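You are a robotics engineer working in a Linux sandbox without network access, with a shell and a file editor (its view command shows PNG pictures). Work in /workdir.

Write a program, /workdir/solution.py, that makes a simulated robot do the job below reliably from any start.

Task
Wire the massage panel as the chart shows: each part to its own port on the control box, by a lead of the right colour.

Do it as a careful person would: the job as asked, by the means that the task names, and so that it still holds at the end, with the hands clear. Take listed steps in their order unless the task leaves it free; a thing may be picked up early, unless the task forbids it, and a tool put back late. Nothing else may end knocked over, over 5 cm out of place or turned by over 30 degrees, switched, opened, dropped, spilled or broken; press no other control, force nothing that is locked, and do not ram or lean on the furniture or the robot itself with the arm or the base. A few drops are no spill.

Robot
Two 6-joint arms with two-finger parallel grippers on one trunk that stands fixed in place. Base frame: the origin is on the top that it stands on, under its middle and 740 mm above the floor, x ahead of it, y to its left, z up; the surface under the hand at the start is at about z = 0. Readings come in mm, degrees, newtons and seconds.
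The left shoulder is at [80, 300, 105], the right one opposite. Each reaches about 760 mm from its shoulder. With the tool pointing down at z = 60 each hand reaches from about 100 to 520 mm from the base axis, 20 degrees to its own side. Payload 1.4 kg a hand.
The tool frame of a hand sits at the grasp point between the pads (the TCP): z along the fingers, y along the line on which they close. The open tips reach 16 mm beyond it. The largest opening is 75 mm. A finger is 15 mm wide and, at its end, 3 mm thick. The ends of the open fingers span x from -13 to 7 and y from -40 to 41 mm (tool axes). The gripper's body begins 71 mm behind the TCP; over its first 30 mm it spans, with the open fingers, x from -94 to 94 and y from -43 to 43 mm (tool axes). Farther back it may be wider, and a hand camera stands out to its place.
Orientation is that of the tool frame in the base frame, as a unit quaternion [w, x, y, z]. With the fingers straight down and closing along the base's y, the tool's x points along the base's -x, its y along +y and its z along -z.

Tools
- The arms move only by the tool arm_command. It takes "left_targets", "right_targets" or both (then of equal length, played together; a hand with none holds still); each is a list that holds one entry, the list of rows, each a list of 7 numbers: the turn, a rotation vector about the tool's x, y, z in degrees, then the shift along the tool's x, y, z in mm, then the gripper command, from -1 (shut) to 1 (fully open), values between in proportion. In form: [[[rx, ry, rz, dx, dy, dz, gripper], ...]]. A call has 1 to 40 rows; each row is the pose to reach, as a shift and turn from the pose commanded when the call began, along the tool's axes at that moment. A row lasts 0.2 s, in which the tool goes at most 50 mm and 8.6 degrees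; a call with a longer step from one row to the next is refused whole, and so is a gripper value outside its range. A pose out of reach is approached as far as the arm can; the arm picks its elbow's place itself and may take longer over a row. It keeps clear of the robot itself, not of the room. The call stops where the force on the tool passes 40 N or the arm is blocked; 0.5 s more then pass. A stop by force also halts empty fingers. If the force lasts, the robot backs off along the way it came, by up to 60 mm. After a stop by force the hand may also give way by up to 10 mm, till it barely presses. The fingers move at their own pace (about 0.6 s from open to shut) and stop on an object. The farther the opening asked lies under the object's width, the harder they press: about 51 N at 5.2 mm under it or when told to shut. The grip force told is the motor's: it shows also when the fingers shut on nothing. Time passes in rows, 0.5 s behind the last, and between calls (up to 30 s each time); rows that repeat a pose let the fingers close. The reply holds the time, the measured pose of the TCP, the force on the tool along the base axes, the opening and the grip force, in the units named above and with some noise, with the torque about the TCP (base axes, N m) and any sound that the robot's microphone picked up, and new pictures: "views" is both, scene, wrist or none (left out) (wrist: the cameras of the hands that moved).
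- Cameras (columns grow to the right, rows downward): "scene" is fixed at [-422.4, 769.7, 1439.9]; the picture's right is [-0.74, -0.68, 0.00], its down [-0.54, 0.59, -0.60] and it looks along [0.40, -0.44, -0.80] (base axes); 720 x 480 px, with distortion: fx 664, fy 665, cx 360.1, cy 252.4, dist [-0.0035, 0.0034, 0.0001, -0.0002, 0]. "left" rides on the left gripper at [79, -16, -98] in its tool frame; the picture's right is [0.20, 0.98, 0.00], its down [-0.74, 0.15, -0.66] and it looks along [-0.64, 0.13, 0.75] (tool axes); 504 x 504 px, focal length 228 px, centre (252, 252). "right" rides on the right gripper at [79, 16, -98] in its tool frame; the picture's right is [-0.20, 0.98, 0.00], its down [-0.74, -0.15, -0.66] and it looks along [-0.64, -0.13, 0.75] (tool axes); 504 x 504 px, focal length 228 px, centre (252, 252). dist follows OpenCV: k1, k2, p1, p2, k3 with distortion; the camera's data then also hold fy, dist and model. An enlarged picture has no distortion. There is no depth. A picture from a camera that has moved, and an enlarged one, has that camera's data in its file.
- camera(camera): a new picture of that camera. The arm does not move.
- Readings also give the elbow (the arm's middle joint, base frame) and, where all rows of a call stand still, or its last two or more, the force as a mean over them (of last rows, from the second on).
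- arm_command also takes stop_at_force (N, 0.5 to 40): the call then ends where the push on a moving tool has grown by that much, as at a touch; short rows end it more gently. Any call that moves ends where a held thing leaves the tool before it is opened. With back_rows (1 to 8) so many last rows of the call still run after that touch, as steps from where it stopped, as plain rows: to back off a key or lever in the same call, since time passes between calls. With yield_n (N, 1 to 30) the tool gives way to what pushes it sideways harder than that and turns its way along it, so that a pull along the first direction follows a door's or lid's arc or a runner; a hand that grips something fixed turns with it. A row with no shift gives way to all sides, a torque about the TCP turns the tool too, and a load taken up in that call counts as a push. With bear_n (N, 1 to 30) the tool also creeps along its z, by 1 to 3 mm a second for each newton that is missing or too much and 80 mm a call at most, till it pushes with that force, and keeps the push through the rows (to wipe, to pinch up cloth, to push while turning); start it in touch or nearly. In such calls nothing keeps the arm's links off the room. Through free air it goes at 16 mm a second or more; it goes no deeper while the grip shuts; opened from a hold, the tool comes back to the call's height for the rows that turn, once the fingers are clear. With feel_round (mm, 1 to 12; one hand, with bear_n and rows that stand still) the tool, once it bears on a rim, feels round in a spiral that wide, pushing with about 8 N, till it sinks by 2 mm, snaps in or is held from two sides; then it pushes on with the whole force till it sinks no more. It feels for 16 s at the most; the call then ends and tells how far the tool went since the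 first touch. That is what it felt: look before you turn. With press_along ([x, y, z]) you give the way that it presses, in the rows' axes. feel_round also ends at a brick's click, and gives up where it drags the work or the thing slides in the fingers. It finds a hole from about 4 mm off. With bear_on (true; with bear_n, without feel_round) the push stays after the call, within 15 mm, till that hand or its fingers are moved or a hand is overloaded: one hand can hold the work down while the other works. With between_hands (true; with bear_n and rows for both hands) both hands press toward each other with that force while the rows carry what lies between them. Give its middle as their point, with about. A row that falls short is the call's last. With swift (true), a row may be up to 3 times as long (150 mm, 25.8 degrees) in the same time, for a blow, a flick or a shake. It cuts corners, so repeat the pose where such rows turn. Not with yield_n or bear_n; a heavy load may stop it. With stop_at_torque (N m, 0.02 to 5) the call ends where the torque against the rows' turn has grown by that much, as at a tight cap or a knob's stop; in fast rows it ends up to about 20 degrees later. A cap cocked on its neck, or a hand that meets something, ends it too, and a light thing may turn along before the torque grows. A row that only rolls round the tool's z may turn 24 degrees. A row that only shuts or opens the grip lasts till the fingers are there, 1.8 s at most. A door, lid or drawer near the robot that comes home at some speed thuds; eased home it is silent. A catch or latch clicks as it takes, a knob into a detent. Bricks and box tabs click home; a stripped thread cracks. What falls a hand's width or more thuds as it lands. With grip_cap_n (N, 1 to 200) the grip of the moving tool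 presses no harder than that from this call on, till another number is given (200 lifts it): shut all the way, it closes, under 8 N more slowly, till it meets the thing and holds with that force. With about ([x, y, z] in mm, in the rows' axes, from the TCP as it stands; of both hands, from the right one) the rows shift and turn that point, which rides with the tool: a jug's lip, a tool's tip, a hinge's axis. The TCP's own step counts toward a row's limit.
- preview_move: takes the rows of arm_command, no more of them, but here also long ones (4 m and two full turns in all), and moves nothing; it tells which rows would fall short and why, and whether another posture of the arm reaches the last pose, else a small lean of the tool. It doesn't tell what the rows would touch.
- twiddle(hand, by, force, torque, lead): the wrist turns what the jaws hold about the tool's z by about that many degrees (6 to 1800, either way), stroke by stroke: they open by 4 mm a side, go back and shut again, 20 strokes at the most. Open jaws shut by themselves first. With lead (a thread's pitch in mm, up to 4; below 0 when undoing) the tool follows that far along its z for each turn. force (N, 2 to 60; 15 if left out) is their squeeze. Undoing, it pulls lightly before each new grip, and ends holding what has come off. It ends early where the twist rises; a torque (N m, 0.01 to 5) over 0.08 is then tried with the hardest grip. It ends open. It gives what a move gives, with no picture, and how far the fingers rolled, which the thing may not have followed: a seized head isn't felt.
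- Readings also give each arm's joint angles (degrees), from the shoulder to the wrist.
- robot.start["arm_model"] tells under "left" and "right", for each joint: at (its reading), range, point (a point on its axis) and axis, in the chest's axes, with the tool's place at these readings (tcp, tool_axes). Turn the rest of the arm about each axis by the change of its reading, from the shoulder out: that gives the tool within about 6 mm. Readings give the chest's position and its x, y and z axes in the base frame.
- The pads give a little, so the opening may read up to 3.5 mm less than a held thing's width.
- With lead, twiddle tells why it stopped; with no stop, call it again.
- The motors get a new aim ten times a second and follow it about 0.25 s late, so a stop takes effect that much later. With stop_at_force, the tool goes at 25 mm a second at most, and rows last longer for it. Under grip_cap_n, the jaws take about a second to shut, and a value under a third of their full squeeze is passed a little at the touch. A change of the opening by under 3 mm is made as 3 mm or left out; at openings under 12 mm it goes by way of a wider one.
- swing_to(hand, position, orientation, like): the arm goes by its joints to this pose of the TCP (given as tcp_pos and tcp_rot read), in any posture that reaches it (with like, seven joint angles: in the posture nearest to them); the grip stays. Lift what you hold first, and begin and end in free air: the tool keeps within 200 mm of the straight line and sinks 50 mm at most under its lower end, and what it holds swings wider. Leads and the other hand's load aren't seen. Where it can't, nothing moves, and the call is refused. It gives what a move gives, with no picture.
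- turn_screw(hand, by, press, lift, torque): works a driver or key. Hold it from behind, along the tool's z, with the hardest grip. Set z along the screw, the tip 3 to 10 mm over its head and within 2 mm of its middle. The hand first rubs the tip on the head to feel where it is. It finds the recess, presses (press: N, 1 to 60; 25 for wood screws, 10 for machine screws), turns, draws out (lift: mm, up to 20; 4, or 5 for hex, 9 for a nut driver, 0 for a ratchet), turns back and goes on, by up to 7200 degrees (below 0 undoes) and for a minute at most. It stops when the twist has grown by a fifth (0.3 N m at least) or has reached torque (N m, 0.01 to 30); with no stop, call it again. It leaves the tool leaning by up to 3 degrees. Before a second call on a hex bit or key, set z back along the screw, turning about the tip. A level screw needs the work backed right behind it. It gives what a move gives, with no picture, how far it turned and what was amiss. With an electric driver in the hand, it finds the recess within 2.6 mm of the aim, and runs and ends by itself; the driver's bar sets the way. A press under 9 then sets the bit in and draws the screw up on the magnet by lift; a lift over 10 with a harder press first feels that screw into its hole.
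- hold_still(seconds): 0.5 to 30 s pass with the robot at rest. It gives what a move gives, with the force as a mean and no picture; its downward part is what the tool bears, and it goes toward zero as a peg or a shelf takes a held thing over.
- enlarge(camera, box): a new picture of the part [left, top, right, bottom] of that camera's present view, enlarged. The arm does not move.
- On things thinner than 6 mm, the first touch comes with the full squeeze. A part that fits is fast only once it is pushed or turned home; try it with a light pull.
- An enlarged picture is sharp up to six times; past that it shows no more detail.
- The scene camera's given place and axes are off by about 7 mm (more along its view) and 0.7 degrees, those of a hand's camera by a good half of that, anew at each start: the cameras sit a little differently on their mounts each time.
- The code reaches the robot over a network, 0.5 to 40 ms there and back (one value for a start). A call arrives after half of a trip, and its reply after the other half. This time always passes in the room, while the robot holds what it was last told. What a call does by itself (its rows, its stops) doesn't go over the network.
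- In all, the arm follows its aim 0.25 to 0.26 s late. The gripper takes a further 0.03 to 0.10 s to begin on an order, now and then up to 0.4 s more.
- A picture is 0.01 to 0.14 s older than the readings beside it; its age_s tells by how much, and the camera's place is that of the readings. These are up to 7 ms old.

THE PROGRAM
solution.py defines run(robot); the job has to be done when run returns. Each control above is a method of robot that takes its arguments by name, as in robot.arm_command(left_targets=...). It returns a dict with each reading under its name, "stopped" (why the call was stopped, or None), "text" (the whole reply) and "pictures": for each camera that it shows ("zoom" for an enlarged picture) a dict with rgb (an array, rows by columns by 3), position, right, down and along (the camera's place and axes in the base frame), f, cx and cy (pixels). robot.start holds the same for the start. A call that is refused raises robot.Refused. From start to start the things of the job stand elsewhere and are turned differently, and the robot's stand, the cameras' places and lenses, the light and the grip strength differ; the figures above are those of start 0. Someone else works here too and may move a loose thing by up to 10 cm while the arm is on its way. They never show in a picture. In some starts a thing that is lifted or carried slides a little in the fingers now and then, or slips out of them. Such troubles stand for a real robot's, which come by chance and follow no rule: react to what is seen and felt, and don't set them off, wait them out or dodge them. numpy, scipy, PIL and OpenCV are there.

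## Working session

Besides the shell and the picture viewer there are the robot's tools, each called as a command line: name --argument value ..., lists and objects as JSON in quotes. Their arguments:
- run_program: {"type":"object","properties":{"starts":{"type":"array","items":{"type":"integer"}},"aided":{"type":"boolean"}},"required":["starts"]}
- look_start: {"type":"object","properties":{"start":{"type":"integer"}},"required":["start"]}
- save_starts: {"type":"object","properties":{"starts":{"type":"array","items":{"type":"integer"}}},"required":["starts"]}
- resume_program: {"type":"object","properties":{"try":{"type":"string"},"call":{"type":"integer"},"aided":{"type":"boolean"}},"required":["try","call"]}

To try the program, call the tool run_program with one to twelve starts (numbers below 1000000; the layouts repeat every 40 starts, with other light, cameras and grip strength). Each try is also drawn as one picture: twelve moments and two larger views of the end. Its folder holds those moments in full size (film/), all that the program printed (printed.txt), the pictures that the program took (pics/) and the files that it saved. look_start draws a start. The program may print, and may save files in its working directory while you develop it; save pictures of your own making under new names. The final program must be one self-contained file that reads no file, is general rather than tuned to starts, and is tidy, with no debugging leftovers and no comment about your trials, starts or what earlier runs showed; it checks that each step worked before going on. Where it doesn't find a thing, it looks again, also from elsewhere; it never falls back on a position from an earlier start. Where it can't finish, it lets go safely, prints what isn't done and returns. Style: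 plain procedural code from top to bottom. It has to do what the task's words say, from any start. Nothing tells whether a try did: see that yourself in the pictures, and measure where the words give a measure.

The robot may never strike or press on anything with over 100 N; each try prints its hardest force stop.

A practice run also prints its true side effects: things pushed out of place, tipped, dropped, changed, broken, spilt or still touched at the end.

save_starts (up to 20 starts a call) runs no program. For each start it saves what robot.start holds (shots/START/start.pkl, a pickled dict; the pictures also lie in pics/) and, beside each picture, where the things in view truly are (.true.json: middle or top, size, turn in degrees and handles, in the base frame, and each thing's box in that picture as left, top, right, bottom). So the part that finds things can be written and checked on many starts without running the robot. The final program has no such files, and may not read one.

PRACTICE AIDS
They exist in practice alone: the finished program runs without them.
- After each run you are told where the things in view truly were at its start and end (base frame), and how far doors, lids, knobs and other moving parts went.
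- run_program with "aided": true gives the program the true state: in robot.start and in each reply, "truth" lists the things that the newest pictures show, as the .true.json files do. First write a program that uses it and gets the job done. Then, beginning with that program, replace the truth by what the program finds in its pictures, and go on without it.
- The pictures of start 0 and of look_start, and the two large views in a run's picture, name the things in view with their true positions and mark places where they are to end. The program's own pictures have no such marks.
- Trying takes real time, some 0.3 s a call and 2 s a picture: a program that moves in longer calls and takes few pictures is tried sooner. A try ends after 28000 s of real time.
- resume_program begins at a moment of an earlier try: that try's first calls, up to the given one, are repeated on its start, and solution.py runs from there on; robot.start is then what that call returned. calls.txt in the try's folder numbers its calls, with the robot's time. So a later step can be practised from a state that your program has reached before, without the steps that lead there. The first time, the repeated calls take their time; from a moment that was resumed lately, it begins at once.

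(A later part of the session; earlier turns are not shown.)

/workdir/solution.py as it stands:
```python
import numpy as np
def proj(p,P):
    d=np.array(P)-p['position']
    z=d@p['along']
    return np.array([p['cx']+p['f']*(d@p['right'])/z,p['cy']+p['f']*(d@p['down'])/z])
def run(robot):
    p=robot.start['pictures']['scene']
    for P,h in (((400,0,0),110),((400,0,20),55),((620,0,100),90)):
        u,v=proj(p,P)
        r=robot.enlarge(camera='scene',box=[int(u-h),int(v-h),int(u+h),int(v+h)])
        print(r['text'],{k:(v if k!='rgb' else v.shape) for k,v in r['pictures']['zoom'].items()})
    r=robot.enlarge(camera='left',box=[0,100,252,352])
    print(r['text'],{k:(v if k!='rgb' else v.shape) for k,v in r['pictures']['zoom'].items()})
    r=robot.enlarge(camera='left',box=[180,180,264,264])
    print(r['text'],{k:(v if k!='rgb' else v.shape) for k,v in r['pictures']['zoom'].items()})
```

View /workdir/pics/z.png

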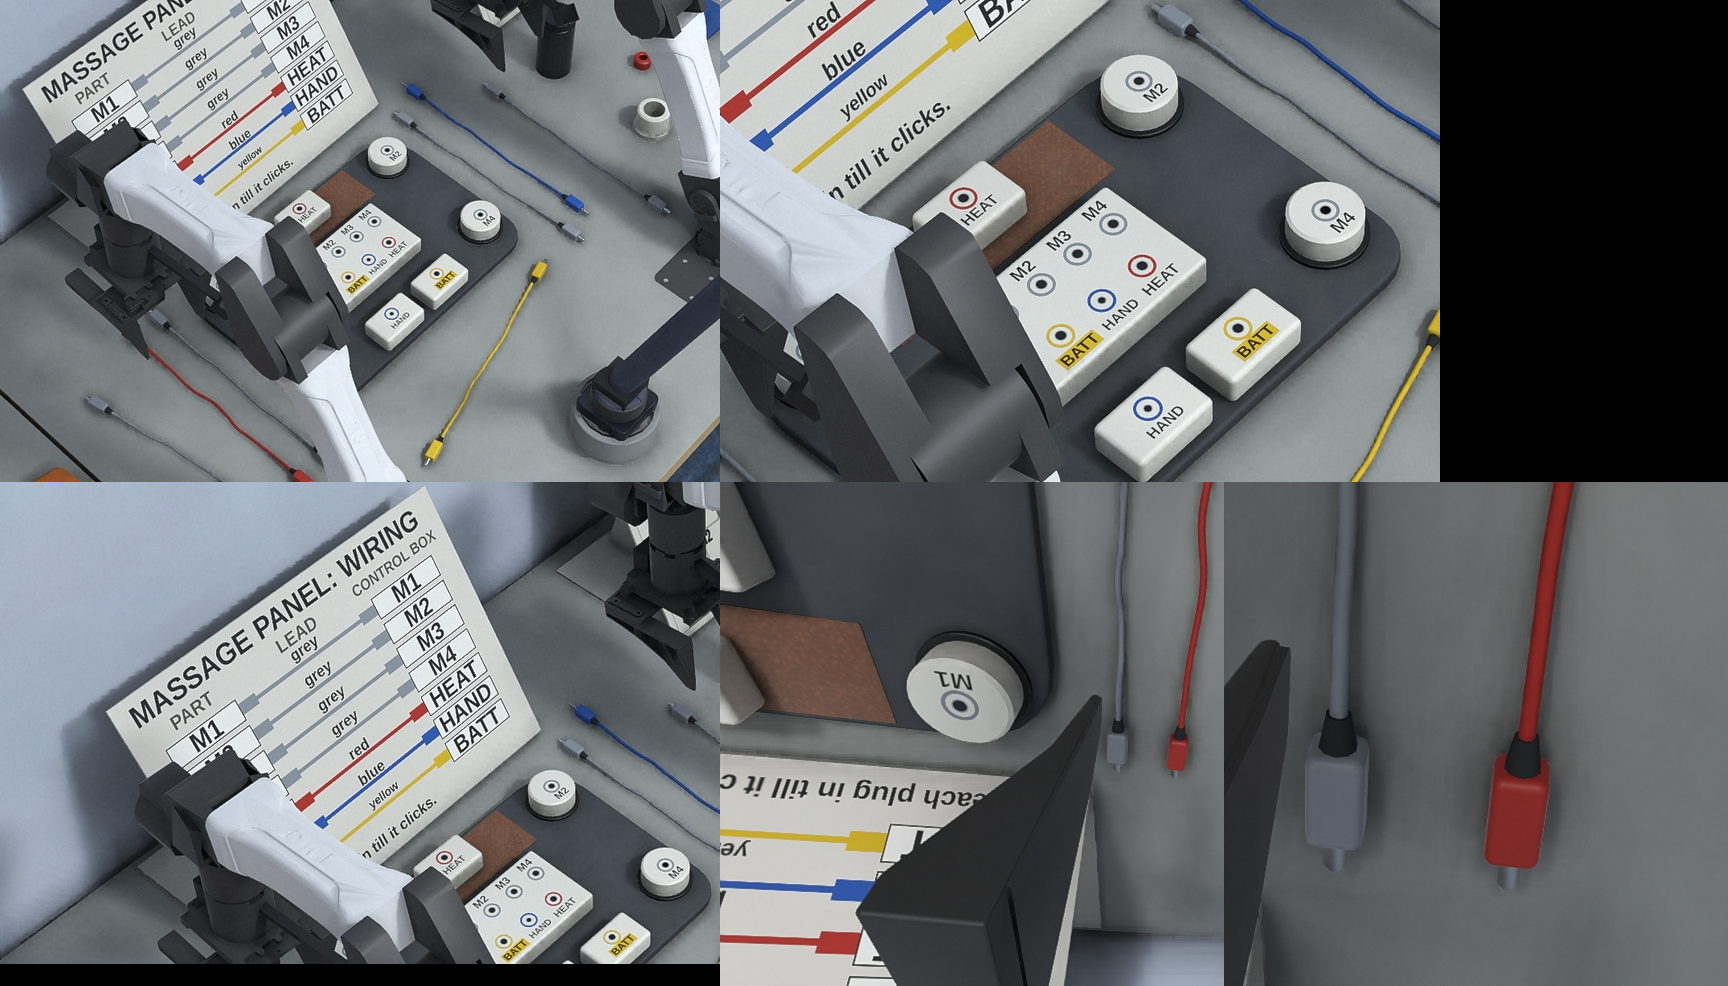

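View /workdir/pics/m2.png

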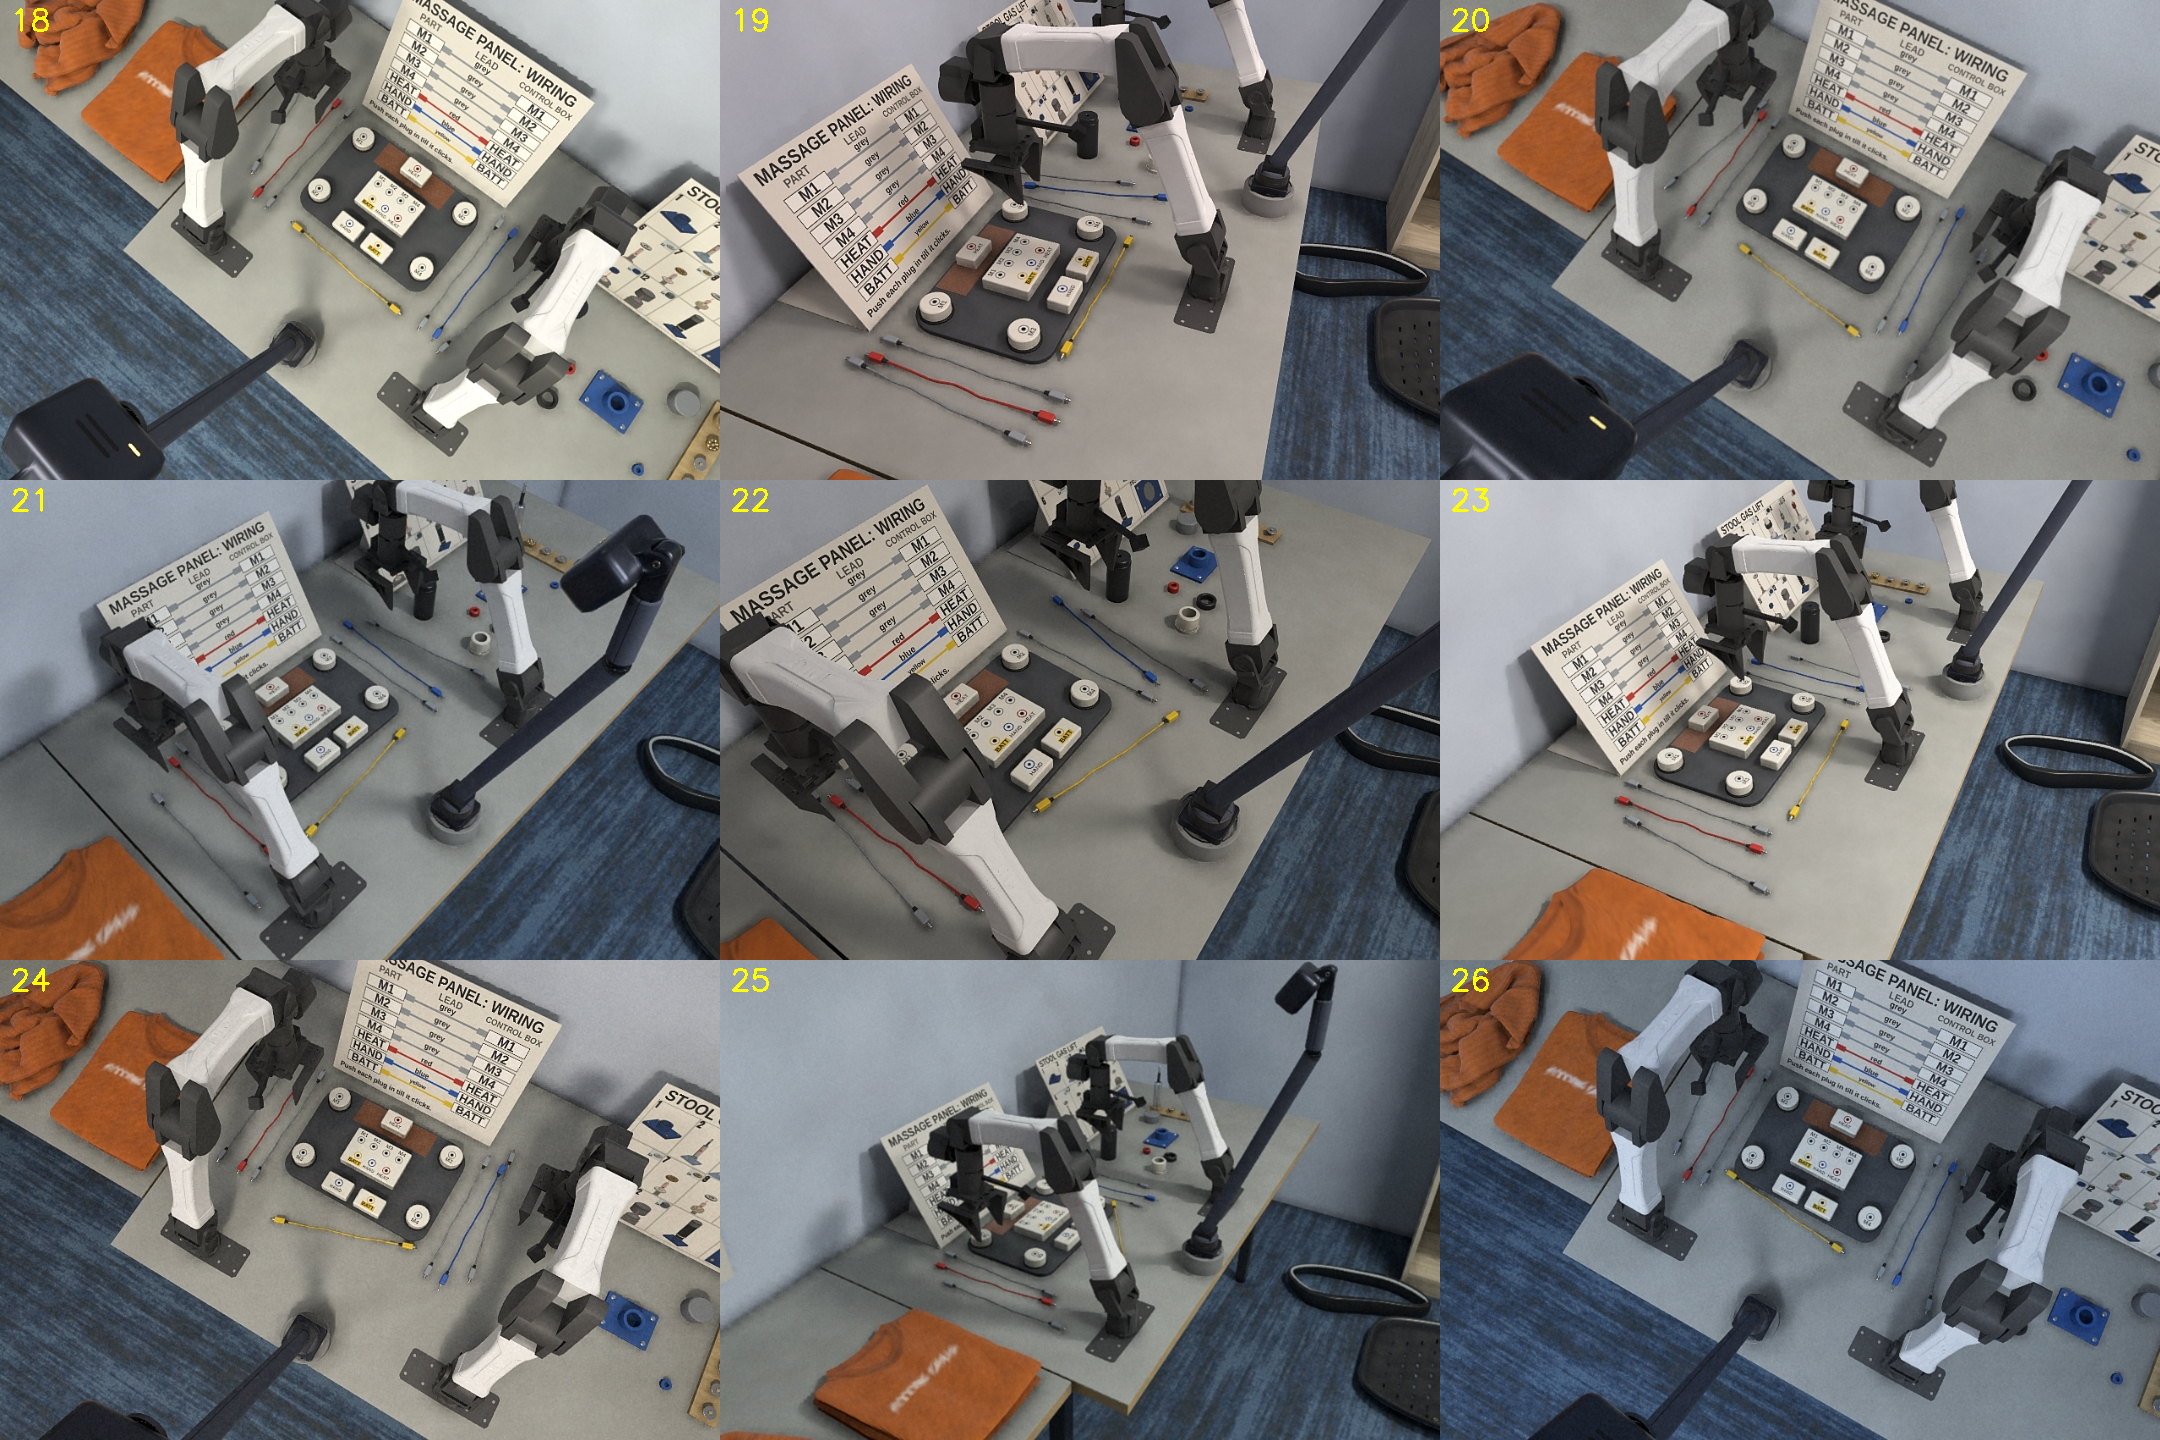

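```bash
cd /workdir; python3 - <<'E'
import json,glob
for s in (1,19):
    for c in ('scene',):
        d=json.load(open(f'/workdir/shots/{s}/pics/000_{c}.true.json'))
        for t in d['things']: print(s,t)
E
python3 - <<'E'
import pickle,cv2,numpy as np
# top-down warps of the scene pictures
def warp(p,z,x0,x1,y0,y1,s):
    xs=np.arange(x1,x0,-s);ys=np.arange(y1,y0,-s)
    X,Y=np.meshgrid(xs,ys,indexing='ij')
    d=np.stack([X,Y,np.full_like(X,z)],-1)-p['position']
    Z=d@p['along']
    u=p['cx']+p['f']*(d@p['right'])/Z; v=p['cy']+p.get('fy',p['f'])*(d@p['down'])/Z
    return cv2.remap(p['rgb'][:,:,::-1],u.astype('f4'),v.astype('f4'),cv2.INTER_CUBIC)
ims=[]
for s in (5,6,9,10,12,14,15,18,20,24,26,19):
    d=pickle.load(open(f'/workdir/shots/{s}/start.pkl','rb'))
    o=353 if s==19 else 0
    im=warp(d['pictures']['scene'],10.,50.,650.,-450.+o,450.+o,1.5)
    cv2.putText(im,str(s),(10,30),0,1,(0,255,255),2)
    ims.append(im)
cv2.imwrite('/workdir/pics/w.png',np.vstack([np.hstack(ims[i*3:i*3+3]) for i in range(4)]))
E
```

```text
1 {'name': 'grey lead', 'centre': [356.0, 253.0, 3.0], 'corners': [[231.0, 253.0, 6.0], [481.0, 253.0, 6.0], [481.0, 253.0, 6.0], [231.0, 253.0, 6.0]], 'top_z': 6.0, 'box': [278, 189, 347, 231]}
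1 {'name': 'grey plug', 'centre': [212.0, 253.0, 6.0], 'size': [12.0, 12.0, 42.0], 'yaw': -90.0, 'tilt': 90, 'foot_top_z': [0.0, 12.0], 'box': [265, 230, 278, 238]}
1 {'name': 'grey plug', 'centre': [500.0, 253.0, 6.0], 'size': [12.0, 12.0, 42.0], 'yaw': -90.0, 'tilt': 90, 'foot_top_z': [0.0, 12.0], 'box': [346, 182, 357, 190]}
1 {'name': 'grey lead', 'centre': [356.0, -187.0, 3.0], 'corners': [[231.0, -187.0, 6.0], [481.0, -187.0, 6.0], [481.0, -187.0, 6.0], [231.0, -187.0, 6.0]], 'top_z': 6.0}
1 {'name': 'grey plug', 'centre': [500.0, -187.0, 6.0], 'size': [12.0, 12.0, 42.0], 'yaw': -90.0, 'tilt': 90, 'foot_top_z': [0.0, 12.0]}
1 {'name': 'grey lead', 'centre': [439.0, 346.0, 3.0], 'corners': [[314.0, 342.0, 6.0], [564.0, 351.0, 6.0], [564.0, 351.0, 6.0], [314.0, 342.0, 6.0]], 'top_z': 6.0, 'box': [284, 158, 347, 198]}
1 {'name': 'grey plug', 'centre': [295.0, 341.0, 6.0], 'size': [12.0, 12.0, 42.0], 'yaw': -88.0, 'tilt': 90, 'foot_top_z': [0.0, 12.0], 'box': [272, 197, 284, 206]}
1 {'name': 'grey plug', 'centre': [582.0, 351.0, 6.0], 'size': [12.0, 12.0, 42.0], 'yaw': -88.0, 'tilt': 90, 'foot_top_z': [0.0, 12.0], 'box': [347, 152, 358, 159]}
1 {'name': 'grey lead', 'centre': [358.0, -305.0, 3.0], 'corners': [[241.0, -262.0, 6.0], [476.0, -348.0, 6.0], [476.0, -348.0, 6.0], [241.0, -262.0, 6.0]], 'top_z': 6.0, 'box': [400, 327, 490, 356]}
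1 {'name': 'grey plug', 'centre': [223.0, -255.0, 6.0], 'size': [12.0, 12.0, 42.0], 'yaw': -110.0, 'tilt': 90, 'foot_top_z': [0.0, 12.0], 'box': [385, 354, 400, 362]}
1 {'name': 'grey plug', 'centre': [493.0, -354.0, 6.0], 'size': [12.0, 12.0, 42.0], 'yaw': -110.0, 'tilt': 90, 'foot_top_z': [0.0, 12.0], 'box': [489, 321, 505, 328]}
1 {'name': 'red lead', 'centre': [338.0, 290.0, 3.0], 'corners': [[213.0, 291.0, 6.0], [463.0, 288.0, 6.0], [463.0, 288.0, 6.0], [213.0, 291.0, 6.0]], 'top_z': 6.0, 'box': [265, 185, 334, 225]}
1 {'name': 'red plug', 'centre': [194.0, 292.0, 6.0], 'size': [12.0, 12.0, 42.0], 'yaw': -91.0, 'tilt': 90, 'foot_top_z': [0.0, 12.0], 'box': [253, 224, 265, 233]}
1 {'name': 'red plug', 'centre': [482.0, 288.0, 6.0], 'size': [12.0, 12.0, 42.0], 'yaw': -91.0, 'tilt': 90, 'foot_top_z': [0.0, 12.0], 'box': [334, 179, 345, 186]}
1 {'name': 'blue lead', 'centre': [356.0, -225.0, 3.0], 'corners': [[231.0, -225.0, 6.0], [481.0, -225.0, 6.0], [481.0, -225.0, 6.0], [231.0, -225.0, 6.0]], 'top_z': 6.0, 'box': [394, 294, 458, 343]}
1 {'name': 'yellow lead', 'centre': [193.0, -17.0, 3.0], 'corners': [[242.0, -132.0, 6.0], [242.0, -132.0, 6.0], [143.0, 98.0, 6.0], [143.0, 98.0, 6.0]], 'top_z': 6.0, 'box': [284, 282, 365, 320]}
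19 {'name': 'grey lead', 'centre': [356.0, 606.0, 3.0], 'corners': [[231.0, 606.0, 6.0], [481.0, 606.0, 6.0], [481.0, 606.0, 6.0], [231.0, 606.0, 6.0]], 'top_z': 6.0, 'box': [182, 343, 325, 393]}
19 {'name': 'grey plug', 'centre': [212.0, 606.0, 6.0], 'size': [12.0, 12.0, 42.0], 'yaw': -90.0, 'tilt': 90, 'foot_top_z': [0.0, 12.0], 'box': [324, 389, 351, 403]}
19 {'name': 'grey plug', 'centre': [500.0, 606.0, 6.0], 'size': [12.0, 12.0, 42.0], 'yaw': -90.0, 'tilt': 90, 'foot_top_z': [0.0, 12.0], 'box': [160, 334, 182, 346]}
19 {'name': 'grey lead', 'centre': [364.0, 164.0, 3.0], 'corners': [[239.0, 159.0, 6.0], [489.0, 167.0, 6.0], [489.0, 167.0, 6.0], [239.0, 159.0, 6.0]], 'top_z': 6.0, 'box': [303, 195, 412, 219]}
19 {'name': 'grey plug', 'centre': [221.0, 159.0, 6.0], 'size': [12.0, 12.0, 42.0], 'yaw': -88.0, 'tilt': 90, 'foot_top_z': [0.0, 12.0], 'box': [412, 216, 432, 225]}
19 {'name': 'grey plug', 'centre': [508.0, 168.0, 6.0], 'size': [12.0, 12.0, 42.0], 'yaw': -88.0, 'tilt': 90, 'foot_top_z': [0.0, 12.0]}
19 {'name': 'grey lead', 'centre': [379.0, 676.0, 3.0], 'corners': [[254.0, 686.0, 6.0], [503.0, 665.0, 6.0], [503.0, 665.0, 6.0], [254.0, 686.0, 6.0]], 'top_z': 6.0, 'box': [146, 367, 285, 433]}
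19 {'name': 'grey plug', 'centre': [236.0, 688.0, 6.0], 'size': [12.0, 12.0, 42.0], 'yaw': -95.0, 'tilt': 90, 'foot_top_z': [0.0, 12.0], 'box': [284, 429, 311, 446]}
19 {'name': 'grey plug', 'centre': [522.0, 663.0, 6.0], 'size': [12.0, 12.0, 42.0], 'yaw': -95.0, 'tilt': 90, 'foot_top_z': [0.0, 12.0], 'box': [125, 356, 148, 369]}
19 {'name': 'grey lead', 'centre': [434.0, 70.0, 3.0], 'corners': [[311.0, 45.0, 6.0], [556.0, 94.0, 6.0], [556.0, 94.0, 6.0], [311.0, 45.0, 6.0]], 'top_z': 6.0, 'box': [301, 172, 396, 183]}
19 {'name': 'grey plug', 'centre': [293.0, 41.0, 6.0], 'size': [12.0, 12.0, 42.0], 'yaw': -79.0, 'tilt': 90, 'foot_top_z': [0.0, 12.0], 'box': [396, 179, 415, 186]}
19 {'name': 'grey plug', 'centre': [575.0, 98.0, 6.0], 'size': [12.0, 12.0, 42.0], 'yaw': -79.0, 'tilt': 90, 'foot_top_z': [0.0, 12.0]}
19 {'name': 'red lead', 'centre': [356.0, 645.0, 3.0], 'corners': [[231.0, 644.0, 6.0], [481.0, 644.0, 6.0], [481.0, 644.0, 6.0], [231.0, 644.0, 6.0]], 'top_z': 6.0, 'box': [166, 361, 313, 414]}
19 {'name': 'red plug', 'centre': [212.0, 644.0, 6.0], 'size': [12.0, 12.0, 42.0], 'yaw': -90.0, 'tilt': 90, 'foot_top_z': [0.0, 12.0], 'box': [313, 410, 341, 424]}
19 {'name': 'red plug', 'centre': [500.0, 644.0, 6.0], 'size': [12.0, 12.0, 42.0], 'yaw': -90.0, 'tilt': 90, 'foot_top_z': [0.0, 12.0], 'box': [144, 351, 168, 364]}
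19 {'name': 'blue lead', 'centre': [343.0, 97.0, 3.0], 'corners': [[221.0, 69.0, 6.0], [464.0, 125.0, 6.0], [464.0, 125.0, 6.0], [221.0, 69.0, 6.0]], 'top_z': 6.0, 'box': [319, 185, 434, 197]}
```

View /workdir/pics/w.png

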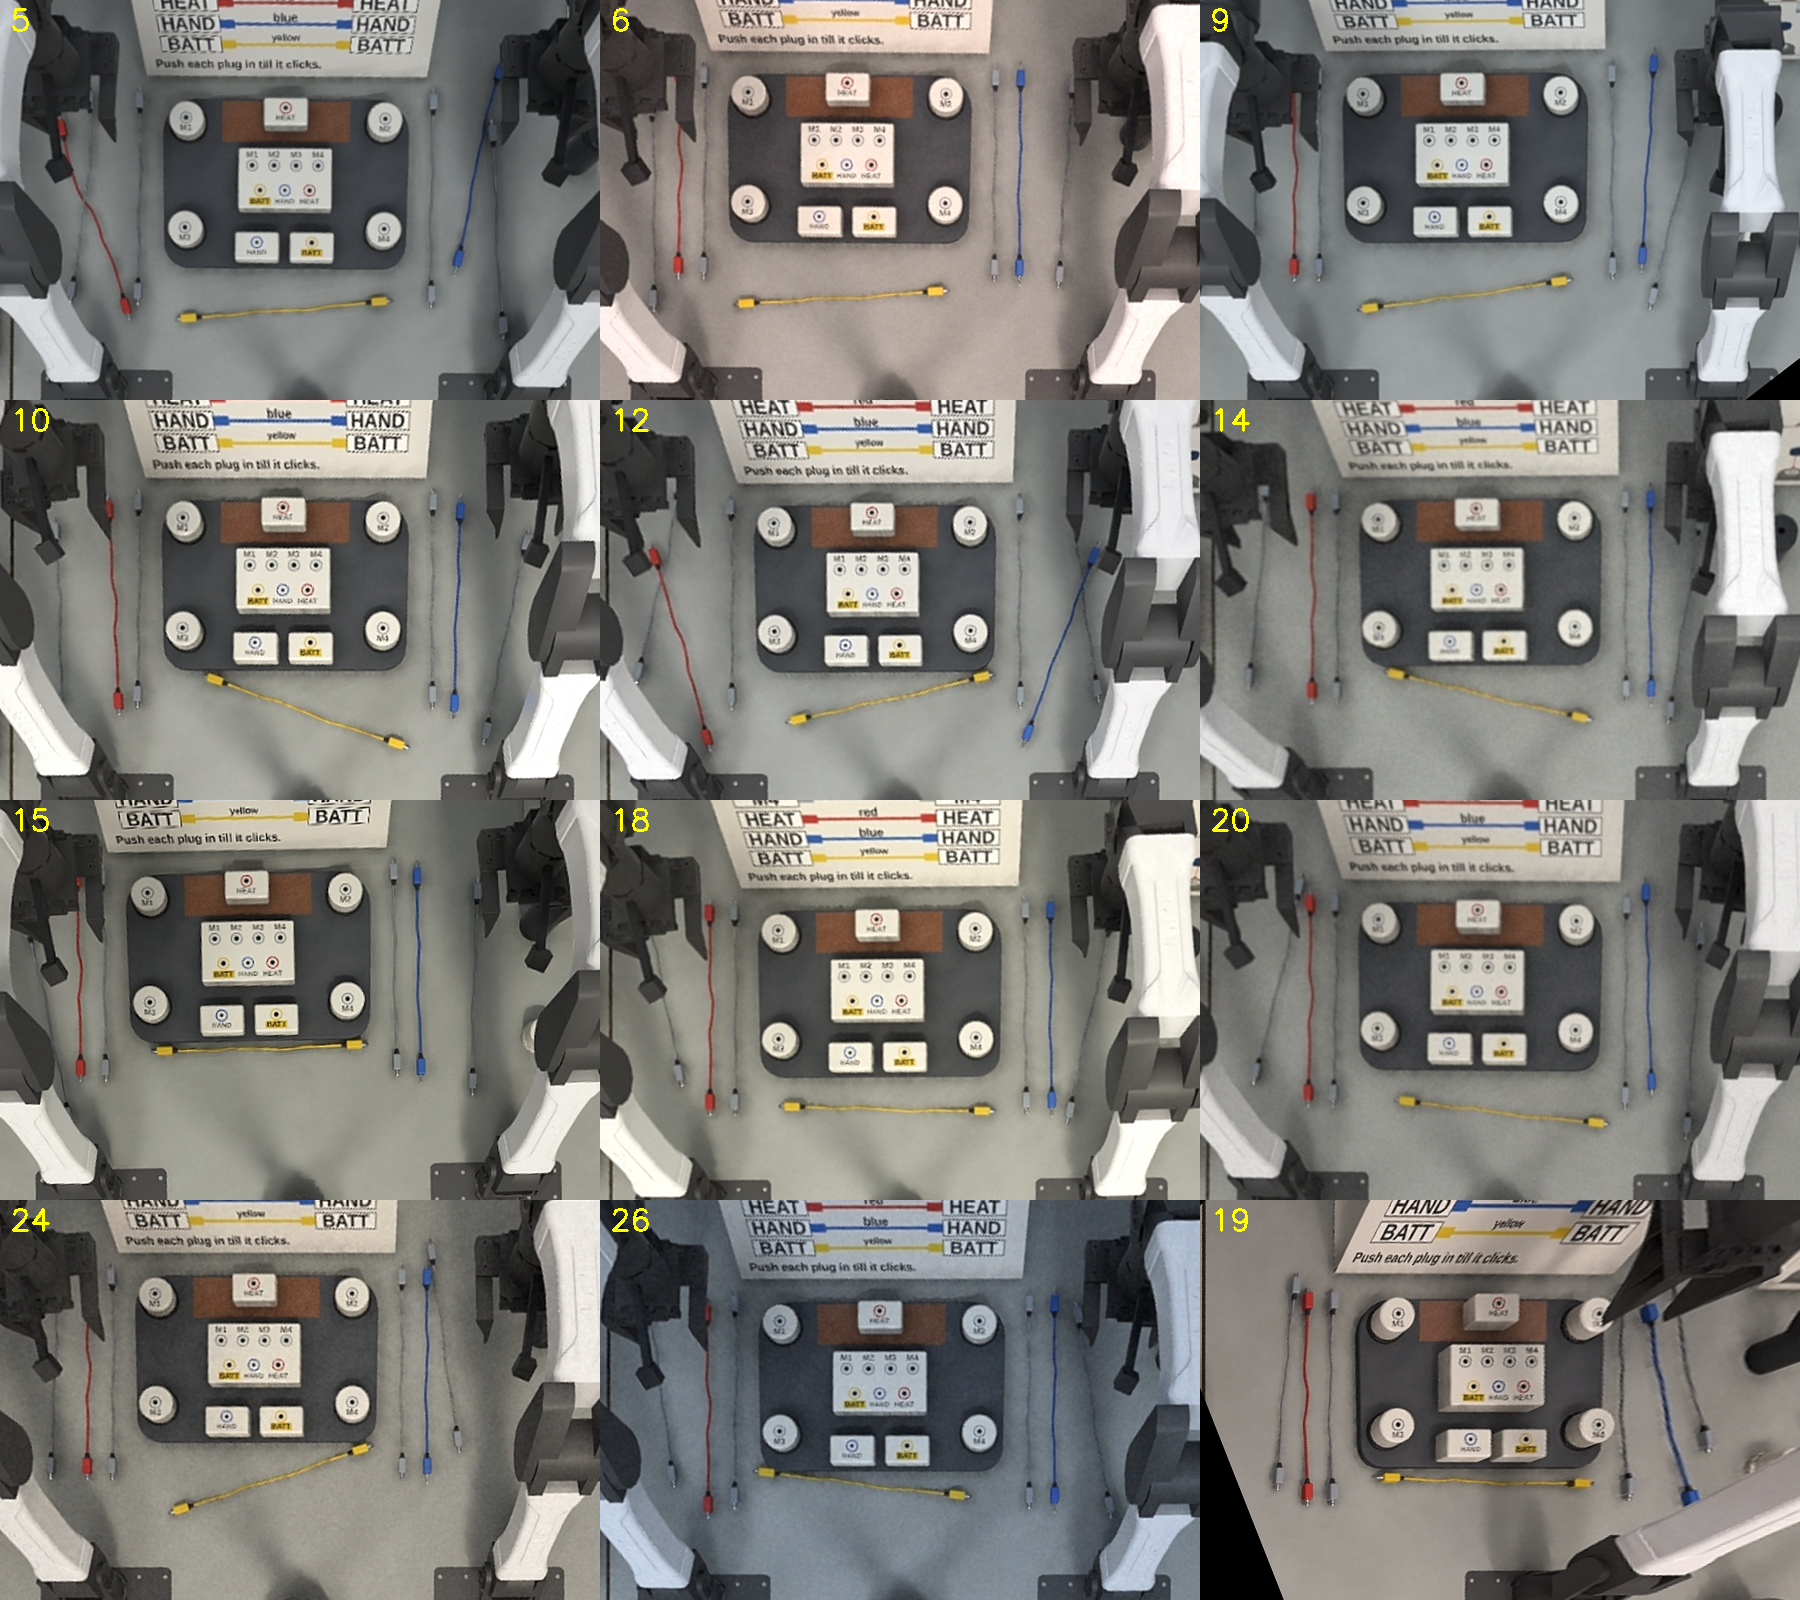

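```bash
mkdir -p /workdir/dev && cd /workdir/dev && cat > base.py <<'E'
import numpy as np, cv2, pickle
from scipy.spatial.transform import Rotation as Rot
np.set_printoptions(precision=2, suppress=True, linewidth=150)
def unit(v):
    v=np.asarray(v,float); return v/np.linalg.norm(v)
def rotm(v): return Rot.from_rotvec(np.asarray(v,float),degrees=True).as_matrix()
def rotv(R): return Rot.from_matrix(R).as_rotvec(degrees=True)
def pose(R,p):
    T=np.eye(4); T[:3,:3]=R; T[:3,3]=p; return T
def inv(T): return pose(T[:3,:3].T,-T[:3,:3].T@T[:3,3])
def read_pose(r,h):
    return pose(Rot.from_quat(r[h+'_tcp_rot'],scalar_first=True).as_matrix(),r[h+'_tcp_pos'])
DOWN=np.diag([-1.,1,-1])
def tool_rot(yaw,tilt):
    # tilt>0: fingers lean away from the camera side (camera goes low)
    return rotm([0,0,yaw])@rotm([0,-tilt,0])@DOWN
def proj(p,P):
    d=np.asarray(P,float)-p['position']
    z=d@p['along']
    return np.stack([p['cx']+p['f']*(d@p['right'])/z,p['cy']+p.get('fy',p['f'])*(d@p['down'])/z],-1)
class Arm:
    def __init__(s,robot,h):
        s.r=robot; s.h=h; s.cmd=read_pose(robot.start,h); s.g=1.0; s.last=robot.start
    def swing(s,T,like=None):
        kw={} if like is None else {'like':list(map(float,like))}
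        s.last=s.r.swing_to(hand=s.h,position=T[:3,3].tolist(),orientation=Rot.from_matrix(T[:3,:3]).as_quat(scalar_first=True).tolist(),**kw)
        s.cmd=T.copy(); return s.last
    def rows(s,T,step=30,turn=7,g=None,hold=0):
        D=inv(s.cmd)@T; v=rotv(D[:3,:3]); d=D[:3,3]
        n=max(1,int(np.ceil(max(np.linalg.norm(d)/step,np.linalg.norm(v)/turn))))
        if g is not None: s.g=g
        rows=[list(v*(i+1)/n)+list(d*(i+1)/n)+[s.g] for i in range(n)]
        return rows+[rows[-1]]*hold
    def go(s,T,step=30,turn=7,g=None,hold=0,**kw):
        rows=s.rows(T,step,turn,g,hold)
        s.last=s.r.arm_command(**{s.h+'_targets':[[[float(x) for x in r] for r in rows]]},**kw)
        s.cmd=T.copy(); return s.last
    def report(s,tag=''):
        r=s.last; M=read_pose(r,s.h); h=s.h
        print(tag,'t',r['t'],'pos',M[:3,3],'dp',M[:3,3]-s.cmd[:3,3],'dr',rotv(M[:3,:3]@s.cmd[:3,:3].T),'F',r[h+'_wrist_force'],'gap',r[h+'_finger_gap'],r[h+'_finger_force'],'q',r[h+'_joint angles'],r['stopped'])
E
cat > e1.py <<'E'
import time
def run(robot):
    L=Arm(robot,'left'); R=Arm(robot,'right')
    log=[]
    def shot(a,cam,box=None):
        r=robot.camera(camera=cam) if box is None else robot.enlarge(camera=cam,box=box)
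        p=list(r['pictures'].values())[0]
        log.append((cam,p,{k:v for k,v in a.last.items() if k not in('pictures',)}))
    for pos,yaw,tilt in (((300,200,150),-40,-20),((330,60,150),-30,-30),((330,40,150),-90,-35),((330,150,130),-60,0),((280,33,140),0,0)):
        T=pose(tool_rot(yaw,tilt),pos)
        try:
            r=L.swing(T)
        except robot.Refused as e:
            print('refused',e); continue
        L.report('swing'); print(r['text'])
        shot(L,'left')
        shot(L,'left',[84,0,420,336])
    T=pose(tool_rot(0,0),(330,100,150)); r=L.go(T); L.report('go'); print(r['text'])
    T=pose(tool_rot(90,30),(330,-120,170))
    r=R.swing(T); R.report()
    shot(R,'right'); shot(R,'right',[126,126,378,378])
    L.go(L.cmd,g=-1); L.report('shut')
    shot(L,'left'); shot(L,'left',[168,168,336,336]); shot(R,'right',[126,126,378,378])
    u,v=proj(robot.start['pictures']['scene'],(330,100,220))
    shot(L,'scene',[int(u-70),int(v-60),int(u+70),int(v+60)])
    pickle.dump(log,open('log.pkl','wb'))
E
cat base.py e1.py > ../solution.py
```

```text
(no output)
```

run_program --starts '[0]'

```text
start 0: the program ran to its end; ended at 6 s after 18 calls; force stops 0; side effects: none; picture: runs/005_start0/film.png
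truly, at the start (base frame, mm): grey lead middle [356.0, 253.0, 3.0]; grey plug middle [500.0, 253.0, 6.0], turned -90.0 degrees; grey lead middle [356.0, -187.0, 3.0]; grey plug middle [212.0, -187.0, 6.0], turned -90.0 degrees; grey plug middle [500.0, -187.0, 6.0], turned -90.0 degrees; grey lead middle [319.0, 356.0, 3.0]; grey plug middle [177.0, 330.0, 6.0], turned -80.0 degrees; grey plug middle [460.0, 381.0, 6.0], turned -80.0 degrees; grey lead middle [302.0, -302.0, 3.0]; grey plug middle [159.0, -296.0, 6.0], turned -92.0 degrees; grey plug middle [446.0, -308.0, 6.0], turned -92.0 degrees; red lead middle [356.0, 291.0, 3.0]; red plug middle [212.0, 291.0, 6.0], turned -90.0 degrees; red plug middle [500.0, 291.0, 6.0], turned -90.0 degrees; blue lead middle [382.0, -230.0, 3.0]; blue plug middle [236.0, -226.0, 6.0], turned -92.0 degrees
truly, at the end (base frame, mm): grey lead middle [356.0, 253.0, 3.0]; grey plug middle [212.0, 253.0, 6.0], turned -90.0 degrees; grey plug middle [500.0, 253.0, 6.0], turned -90.0 degrees; grey lead middle [356.0, -187.0, 3.0]; grey plug middle [212.0, -187.0, 6.0], turned -90.0 degrees; grey plug middle [500.0, -187.0, 6.0], turned -90.0 degrees; grey lead middle [319.0, 356.0, 3.0]; grey plug middle [177.0, 330.0, 6.0], turned -80.0 degrees; grey plug middle [460.0, 381.0, 6.0], turned -80.0 degrees; grey lead middle [302.0, -302.0, 3.0]; grey plug middle [159.0, -296.0, 6.0], turned -92.0 degrees; grey plug middle [446.0, -308.0, 6.0], turned -92.0 degrees; red lead middle [356.0, 291.0, 3.0]; red plug middle [212.0, 291.0, 6.0], turned -90.0 degrees; red plug middle [500.0, 291.0, 6.0], turned -90.0 degrees; blue lead middle [382.0, -230.0, 3.0]
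 [139.8, 248.9, 358.1]
right_tcp_pos: [399.5, -298.5, 130.3]
right_tcp_rot: [0.004, 0.002, 1.0, 0.002]
right_wrist_force: [0.9, -1.0, 1.0]
right_wrist_torque: [-0.04, -0.02, -0.01]
right_finger_gap: 75.0
right_finger_force: 0.1
right_joint angles: [0.1, 24.9, 0.0, 72.8, 81.9, 89.9, 0.4]
right_elbow: [191.2, -300.2, 345.1]
chest position: [-0.0, 0.0, 105.0]
chest axes: [[1.0, 0.0, 0.0], [0.0, 1.0, 0.0], [0.0, 0.0, 1.0]]
swing t 2.4 pos [279.6  33.3 139.9] dp [-0.4  0.3 -0.1] dr [-0.11  0.23 -0.46] F [-1.4, 2.5, -0.4] gap 75.0 0.1 q [45.3, 23.5, 0.0, 72.7, 83.8, 89.8, 44.9] None
t: 2.4
left_tcp_pos: [279.6, 33.3, 139.9]
left_tcp_rot: [-0.002, 0.004, 1.0, -0.001]
left_wrist_force: [-1.4, 2.5, -0.4]
left_wrist_torque: [0.0, 0.0, 0.0]
left_finger_gap: 75.0
left_finger_force: 0.1
left_joint angles: [45.3, 23.5, 0.0, 72.7, 83.8, 89.8, 44.9]
left_elbow: [148.1, 211.0, 347.1]
right_tcp_pos: [399.5, -298.4, 130.2]
right_tcp_rot: [0.004, 0.002, 1.0, 0.002]
right_wrist_force: [0.5, 0.3, -0.4]
right_wrist_torque: [0.05, -0.01, 0.02]
right_finger_gap: 75.0
right_finger_force: 0.0
right_joint angles: [0.2, 24.9, 0.0, 72.8, 81.9, 89.9, 0.4]
right_elbow: [191.2, -300.2, 345.1]
chest position: [-0.0, 0.0, 105.0]
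chest axes: [[1.0, 0.0, 0.0], [0.0, 1.0, 0.0], [0.0, 0.0, 1.0]]
go t 3.5 pos [330.8 100.1 150.2] dp [0.8 0.1 0.2] dr [-0.11  0.    0.  ] F [-1.3, -0.4, 0.1] gap 75.0 0.1 q [32.4, 23.2, 0.0, 70.7, 86.0, 89.9, 32.4] None
t: 3.5
left_tcp_pos: [330.8, 100.1, 150.2]
left_tcp_rot: [0.0, 0.0, 1.0, -0.001]
left_wrist_force: [-1.3, -0.4, 0.1]
left_wrist_torque: [0.0, 0.0, 0.03]
left_finger_gap: 75.0
left_finger_force: 0.1
left_joint angles: [32.4, 23.2, 0.0, 70.7, 86.0, 89.9, 32.4]
left_elbow: [164.8, 234.0, 347.9]
right_tcp_pos: [399.5, -298.4, 130.2]
right_tcp_rot: [0.004, 0.002, 1.0, 0.002]
right_wrist_force: [-0.4, -0.2, -0.4]
right_wrist_torque: [-0.02, 0.04, -0.04]
right_finger_gap: 75.0
right_finger_force: 0.1
right_joint angles: [0.2, 24.9, 0.0, 72.8, 81.9, 89.9, 0.4]
right_elbow: [191.2, -300.2, 345.1]
left joints allow a turn about the tool's z of: [160.0, -80.0]
chest position: [-0.0, 0.0, 105.0]
chest axes: [[1.0, 0.0, 0.0], [0.0, 1.0, 0.0], [0.0, 0.0, 1.0]]
 t 4.6 pos [ 330.7 -120.6  169.8] dp [ 0.7 -0.6 -0.2] dr [ 0.1   0.14 -0.21] F [1.9, 1.2, 1.2] gap 75.0 0.0 q [26.3, 3.2, 0.0, 91.7, 70.7, 63.3, -60.0] None
shut t 5.7 pos [330.5 100.9 150. ] dp [0.5 0.9 0. ] dr [0.   0.11 0.23] F [0.5, -0.4, 0.0] gap 0.0 35.3 q [32.3, 23.1, 0.0, 71.0, 85.9, 89.9, 32.4] None
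```

```bash
cd /workdir; ls runs/005_start0 runs/005_start0/pics; grep -E "^(swing|refused|go|shut)" runs/005_start0/printed.txt
cat > dev/mont.py <<'E'
import cv2,numpy as np,sys
def mont(files,out,cols=3,size=504):
    ims=[]
    for f in files:
        im=cv2.imread(f) if isinstance(f,str) else f
        s=size/max(im.shape[:2]); im=cv2.resize(im,None,fx=s,fy=s,interpolation=cv2.INTER_AREA if s<1 else cv2.INTER_CUBIC)
        c=np.zeros((size,size,3),np.uint8); c[:im.shape[0],:im.shape[1]]=im[:size,:size]
        if isinstance(f,str): cv2.putText(c,f.split('/')[-1][:-4],(4,14),0,.5,(0,255,255),1)
        ims.append(c)
    while len(ims)%cols: ims.append(np.zeros_like(ims[0]))
    cv2.imwrite(out,np.vstack([np.hstack(ims[i:i+cols]) for i in range(0,len(ims),cols)]))
if __name__=='__main__':
    mont(sys.argv[3:],'/workdir/pics/m.png',int(sys.argv[1]),int(sys.argv[2]))
E
python3 dev/mont.py 4 450 $(ls runs/005_start0/pics/*.png | grep -v 000_)
```

```text
runs/005_start0:
calls.txt
film
film.png
log.pkl
pics
printed.txt
solution.py

runs/005_start0/pics:
000_left.json
000_left.png
000_right.json
000_right.png
000_scene.json
000_scene.png
005_left.json
005_left.png
006_zoom.json
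006_zoom.png
008_left.json
008_left.png
009_zoom.json
009_zoom.png
012_right.json
012_right.png
013_zoom.json
013_zoom.png
016_left.json
016_left.png
017_zoom.json
017_zoom.png
018_zoom.json
018_zoom.png
019_zoom.json
019_zoom.png
refused it found no way there; nothing moved
refused it found no way there; nothing moved
refused it found no way there; nothing moved
swing t 1.1 pos [330.4 149.6 129.2] dp [ 0.4 -0.4 -0.8] dr [-0.45  0.13  0.25] F [-1.1, 0.0, -0.4] gap 75.0 0.1 q [32.6, 16.6, 0.0, 84.5, 78.7, 89.6, -27.1] None
swing t 2.4 pos [279.6  33.3 139.9] dp [-0.4  0.3 -0.1] dr [-0.11  0.23 -0.46] F [-1.4, 2.5, -0.4] gap 75.0 0.1 q [45.3, 23.5, 0.0, 72.7, 83.8, 89.8, 44.9] None
go t 3.5 pos [330.8 100.1 150.2] dp [0.8 0.1 0.2] dr [-0.11  0.    0.  ] F [-1.3, -0.4, 0.1] gap 75.0 0.1 q [32.4, 23.2, 0.0, 70.7, 86.0, 89.9, 32.4] None
shut t 5.7 pos [330.5 100.9 150. ] dp [0.5 0.9 0. ] dr [0.   0.11 0.23] F [0.5, -0.4, 0.0] gap 0.0 35.3 q [32.3, 23.1, 0.0, 71.0, 85.9, 89.9, 32.4] None
```

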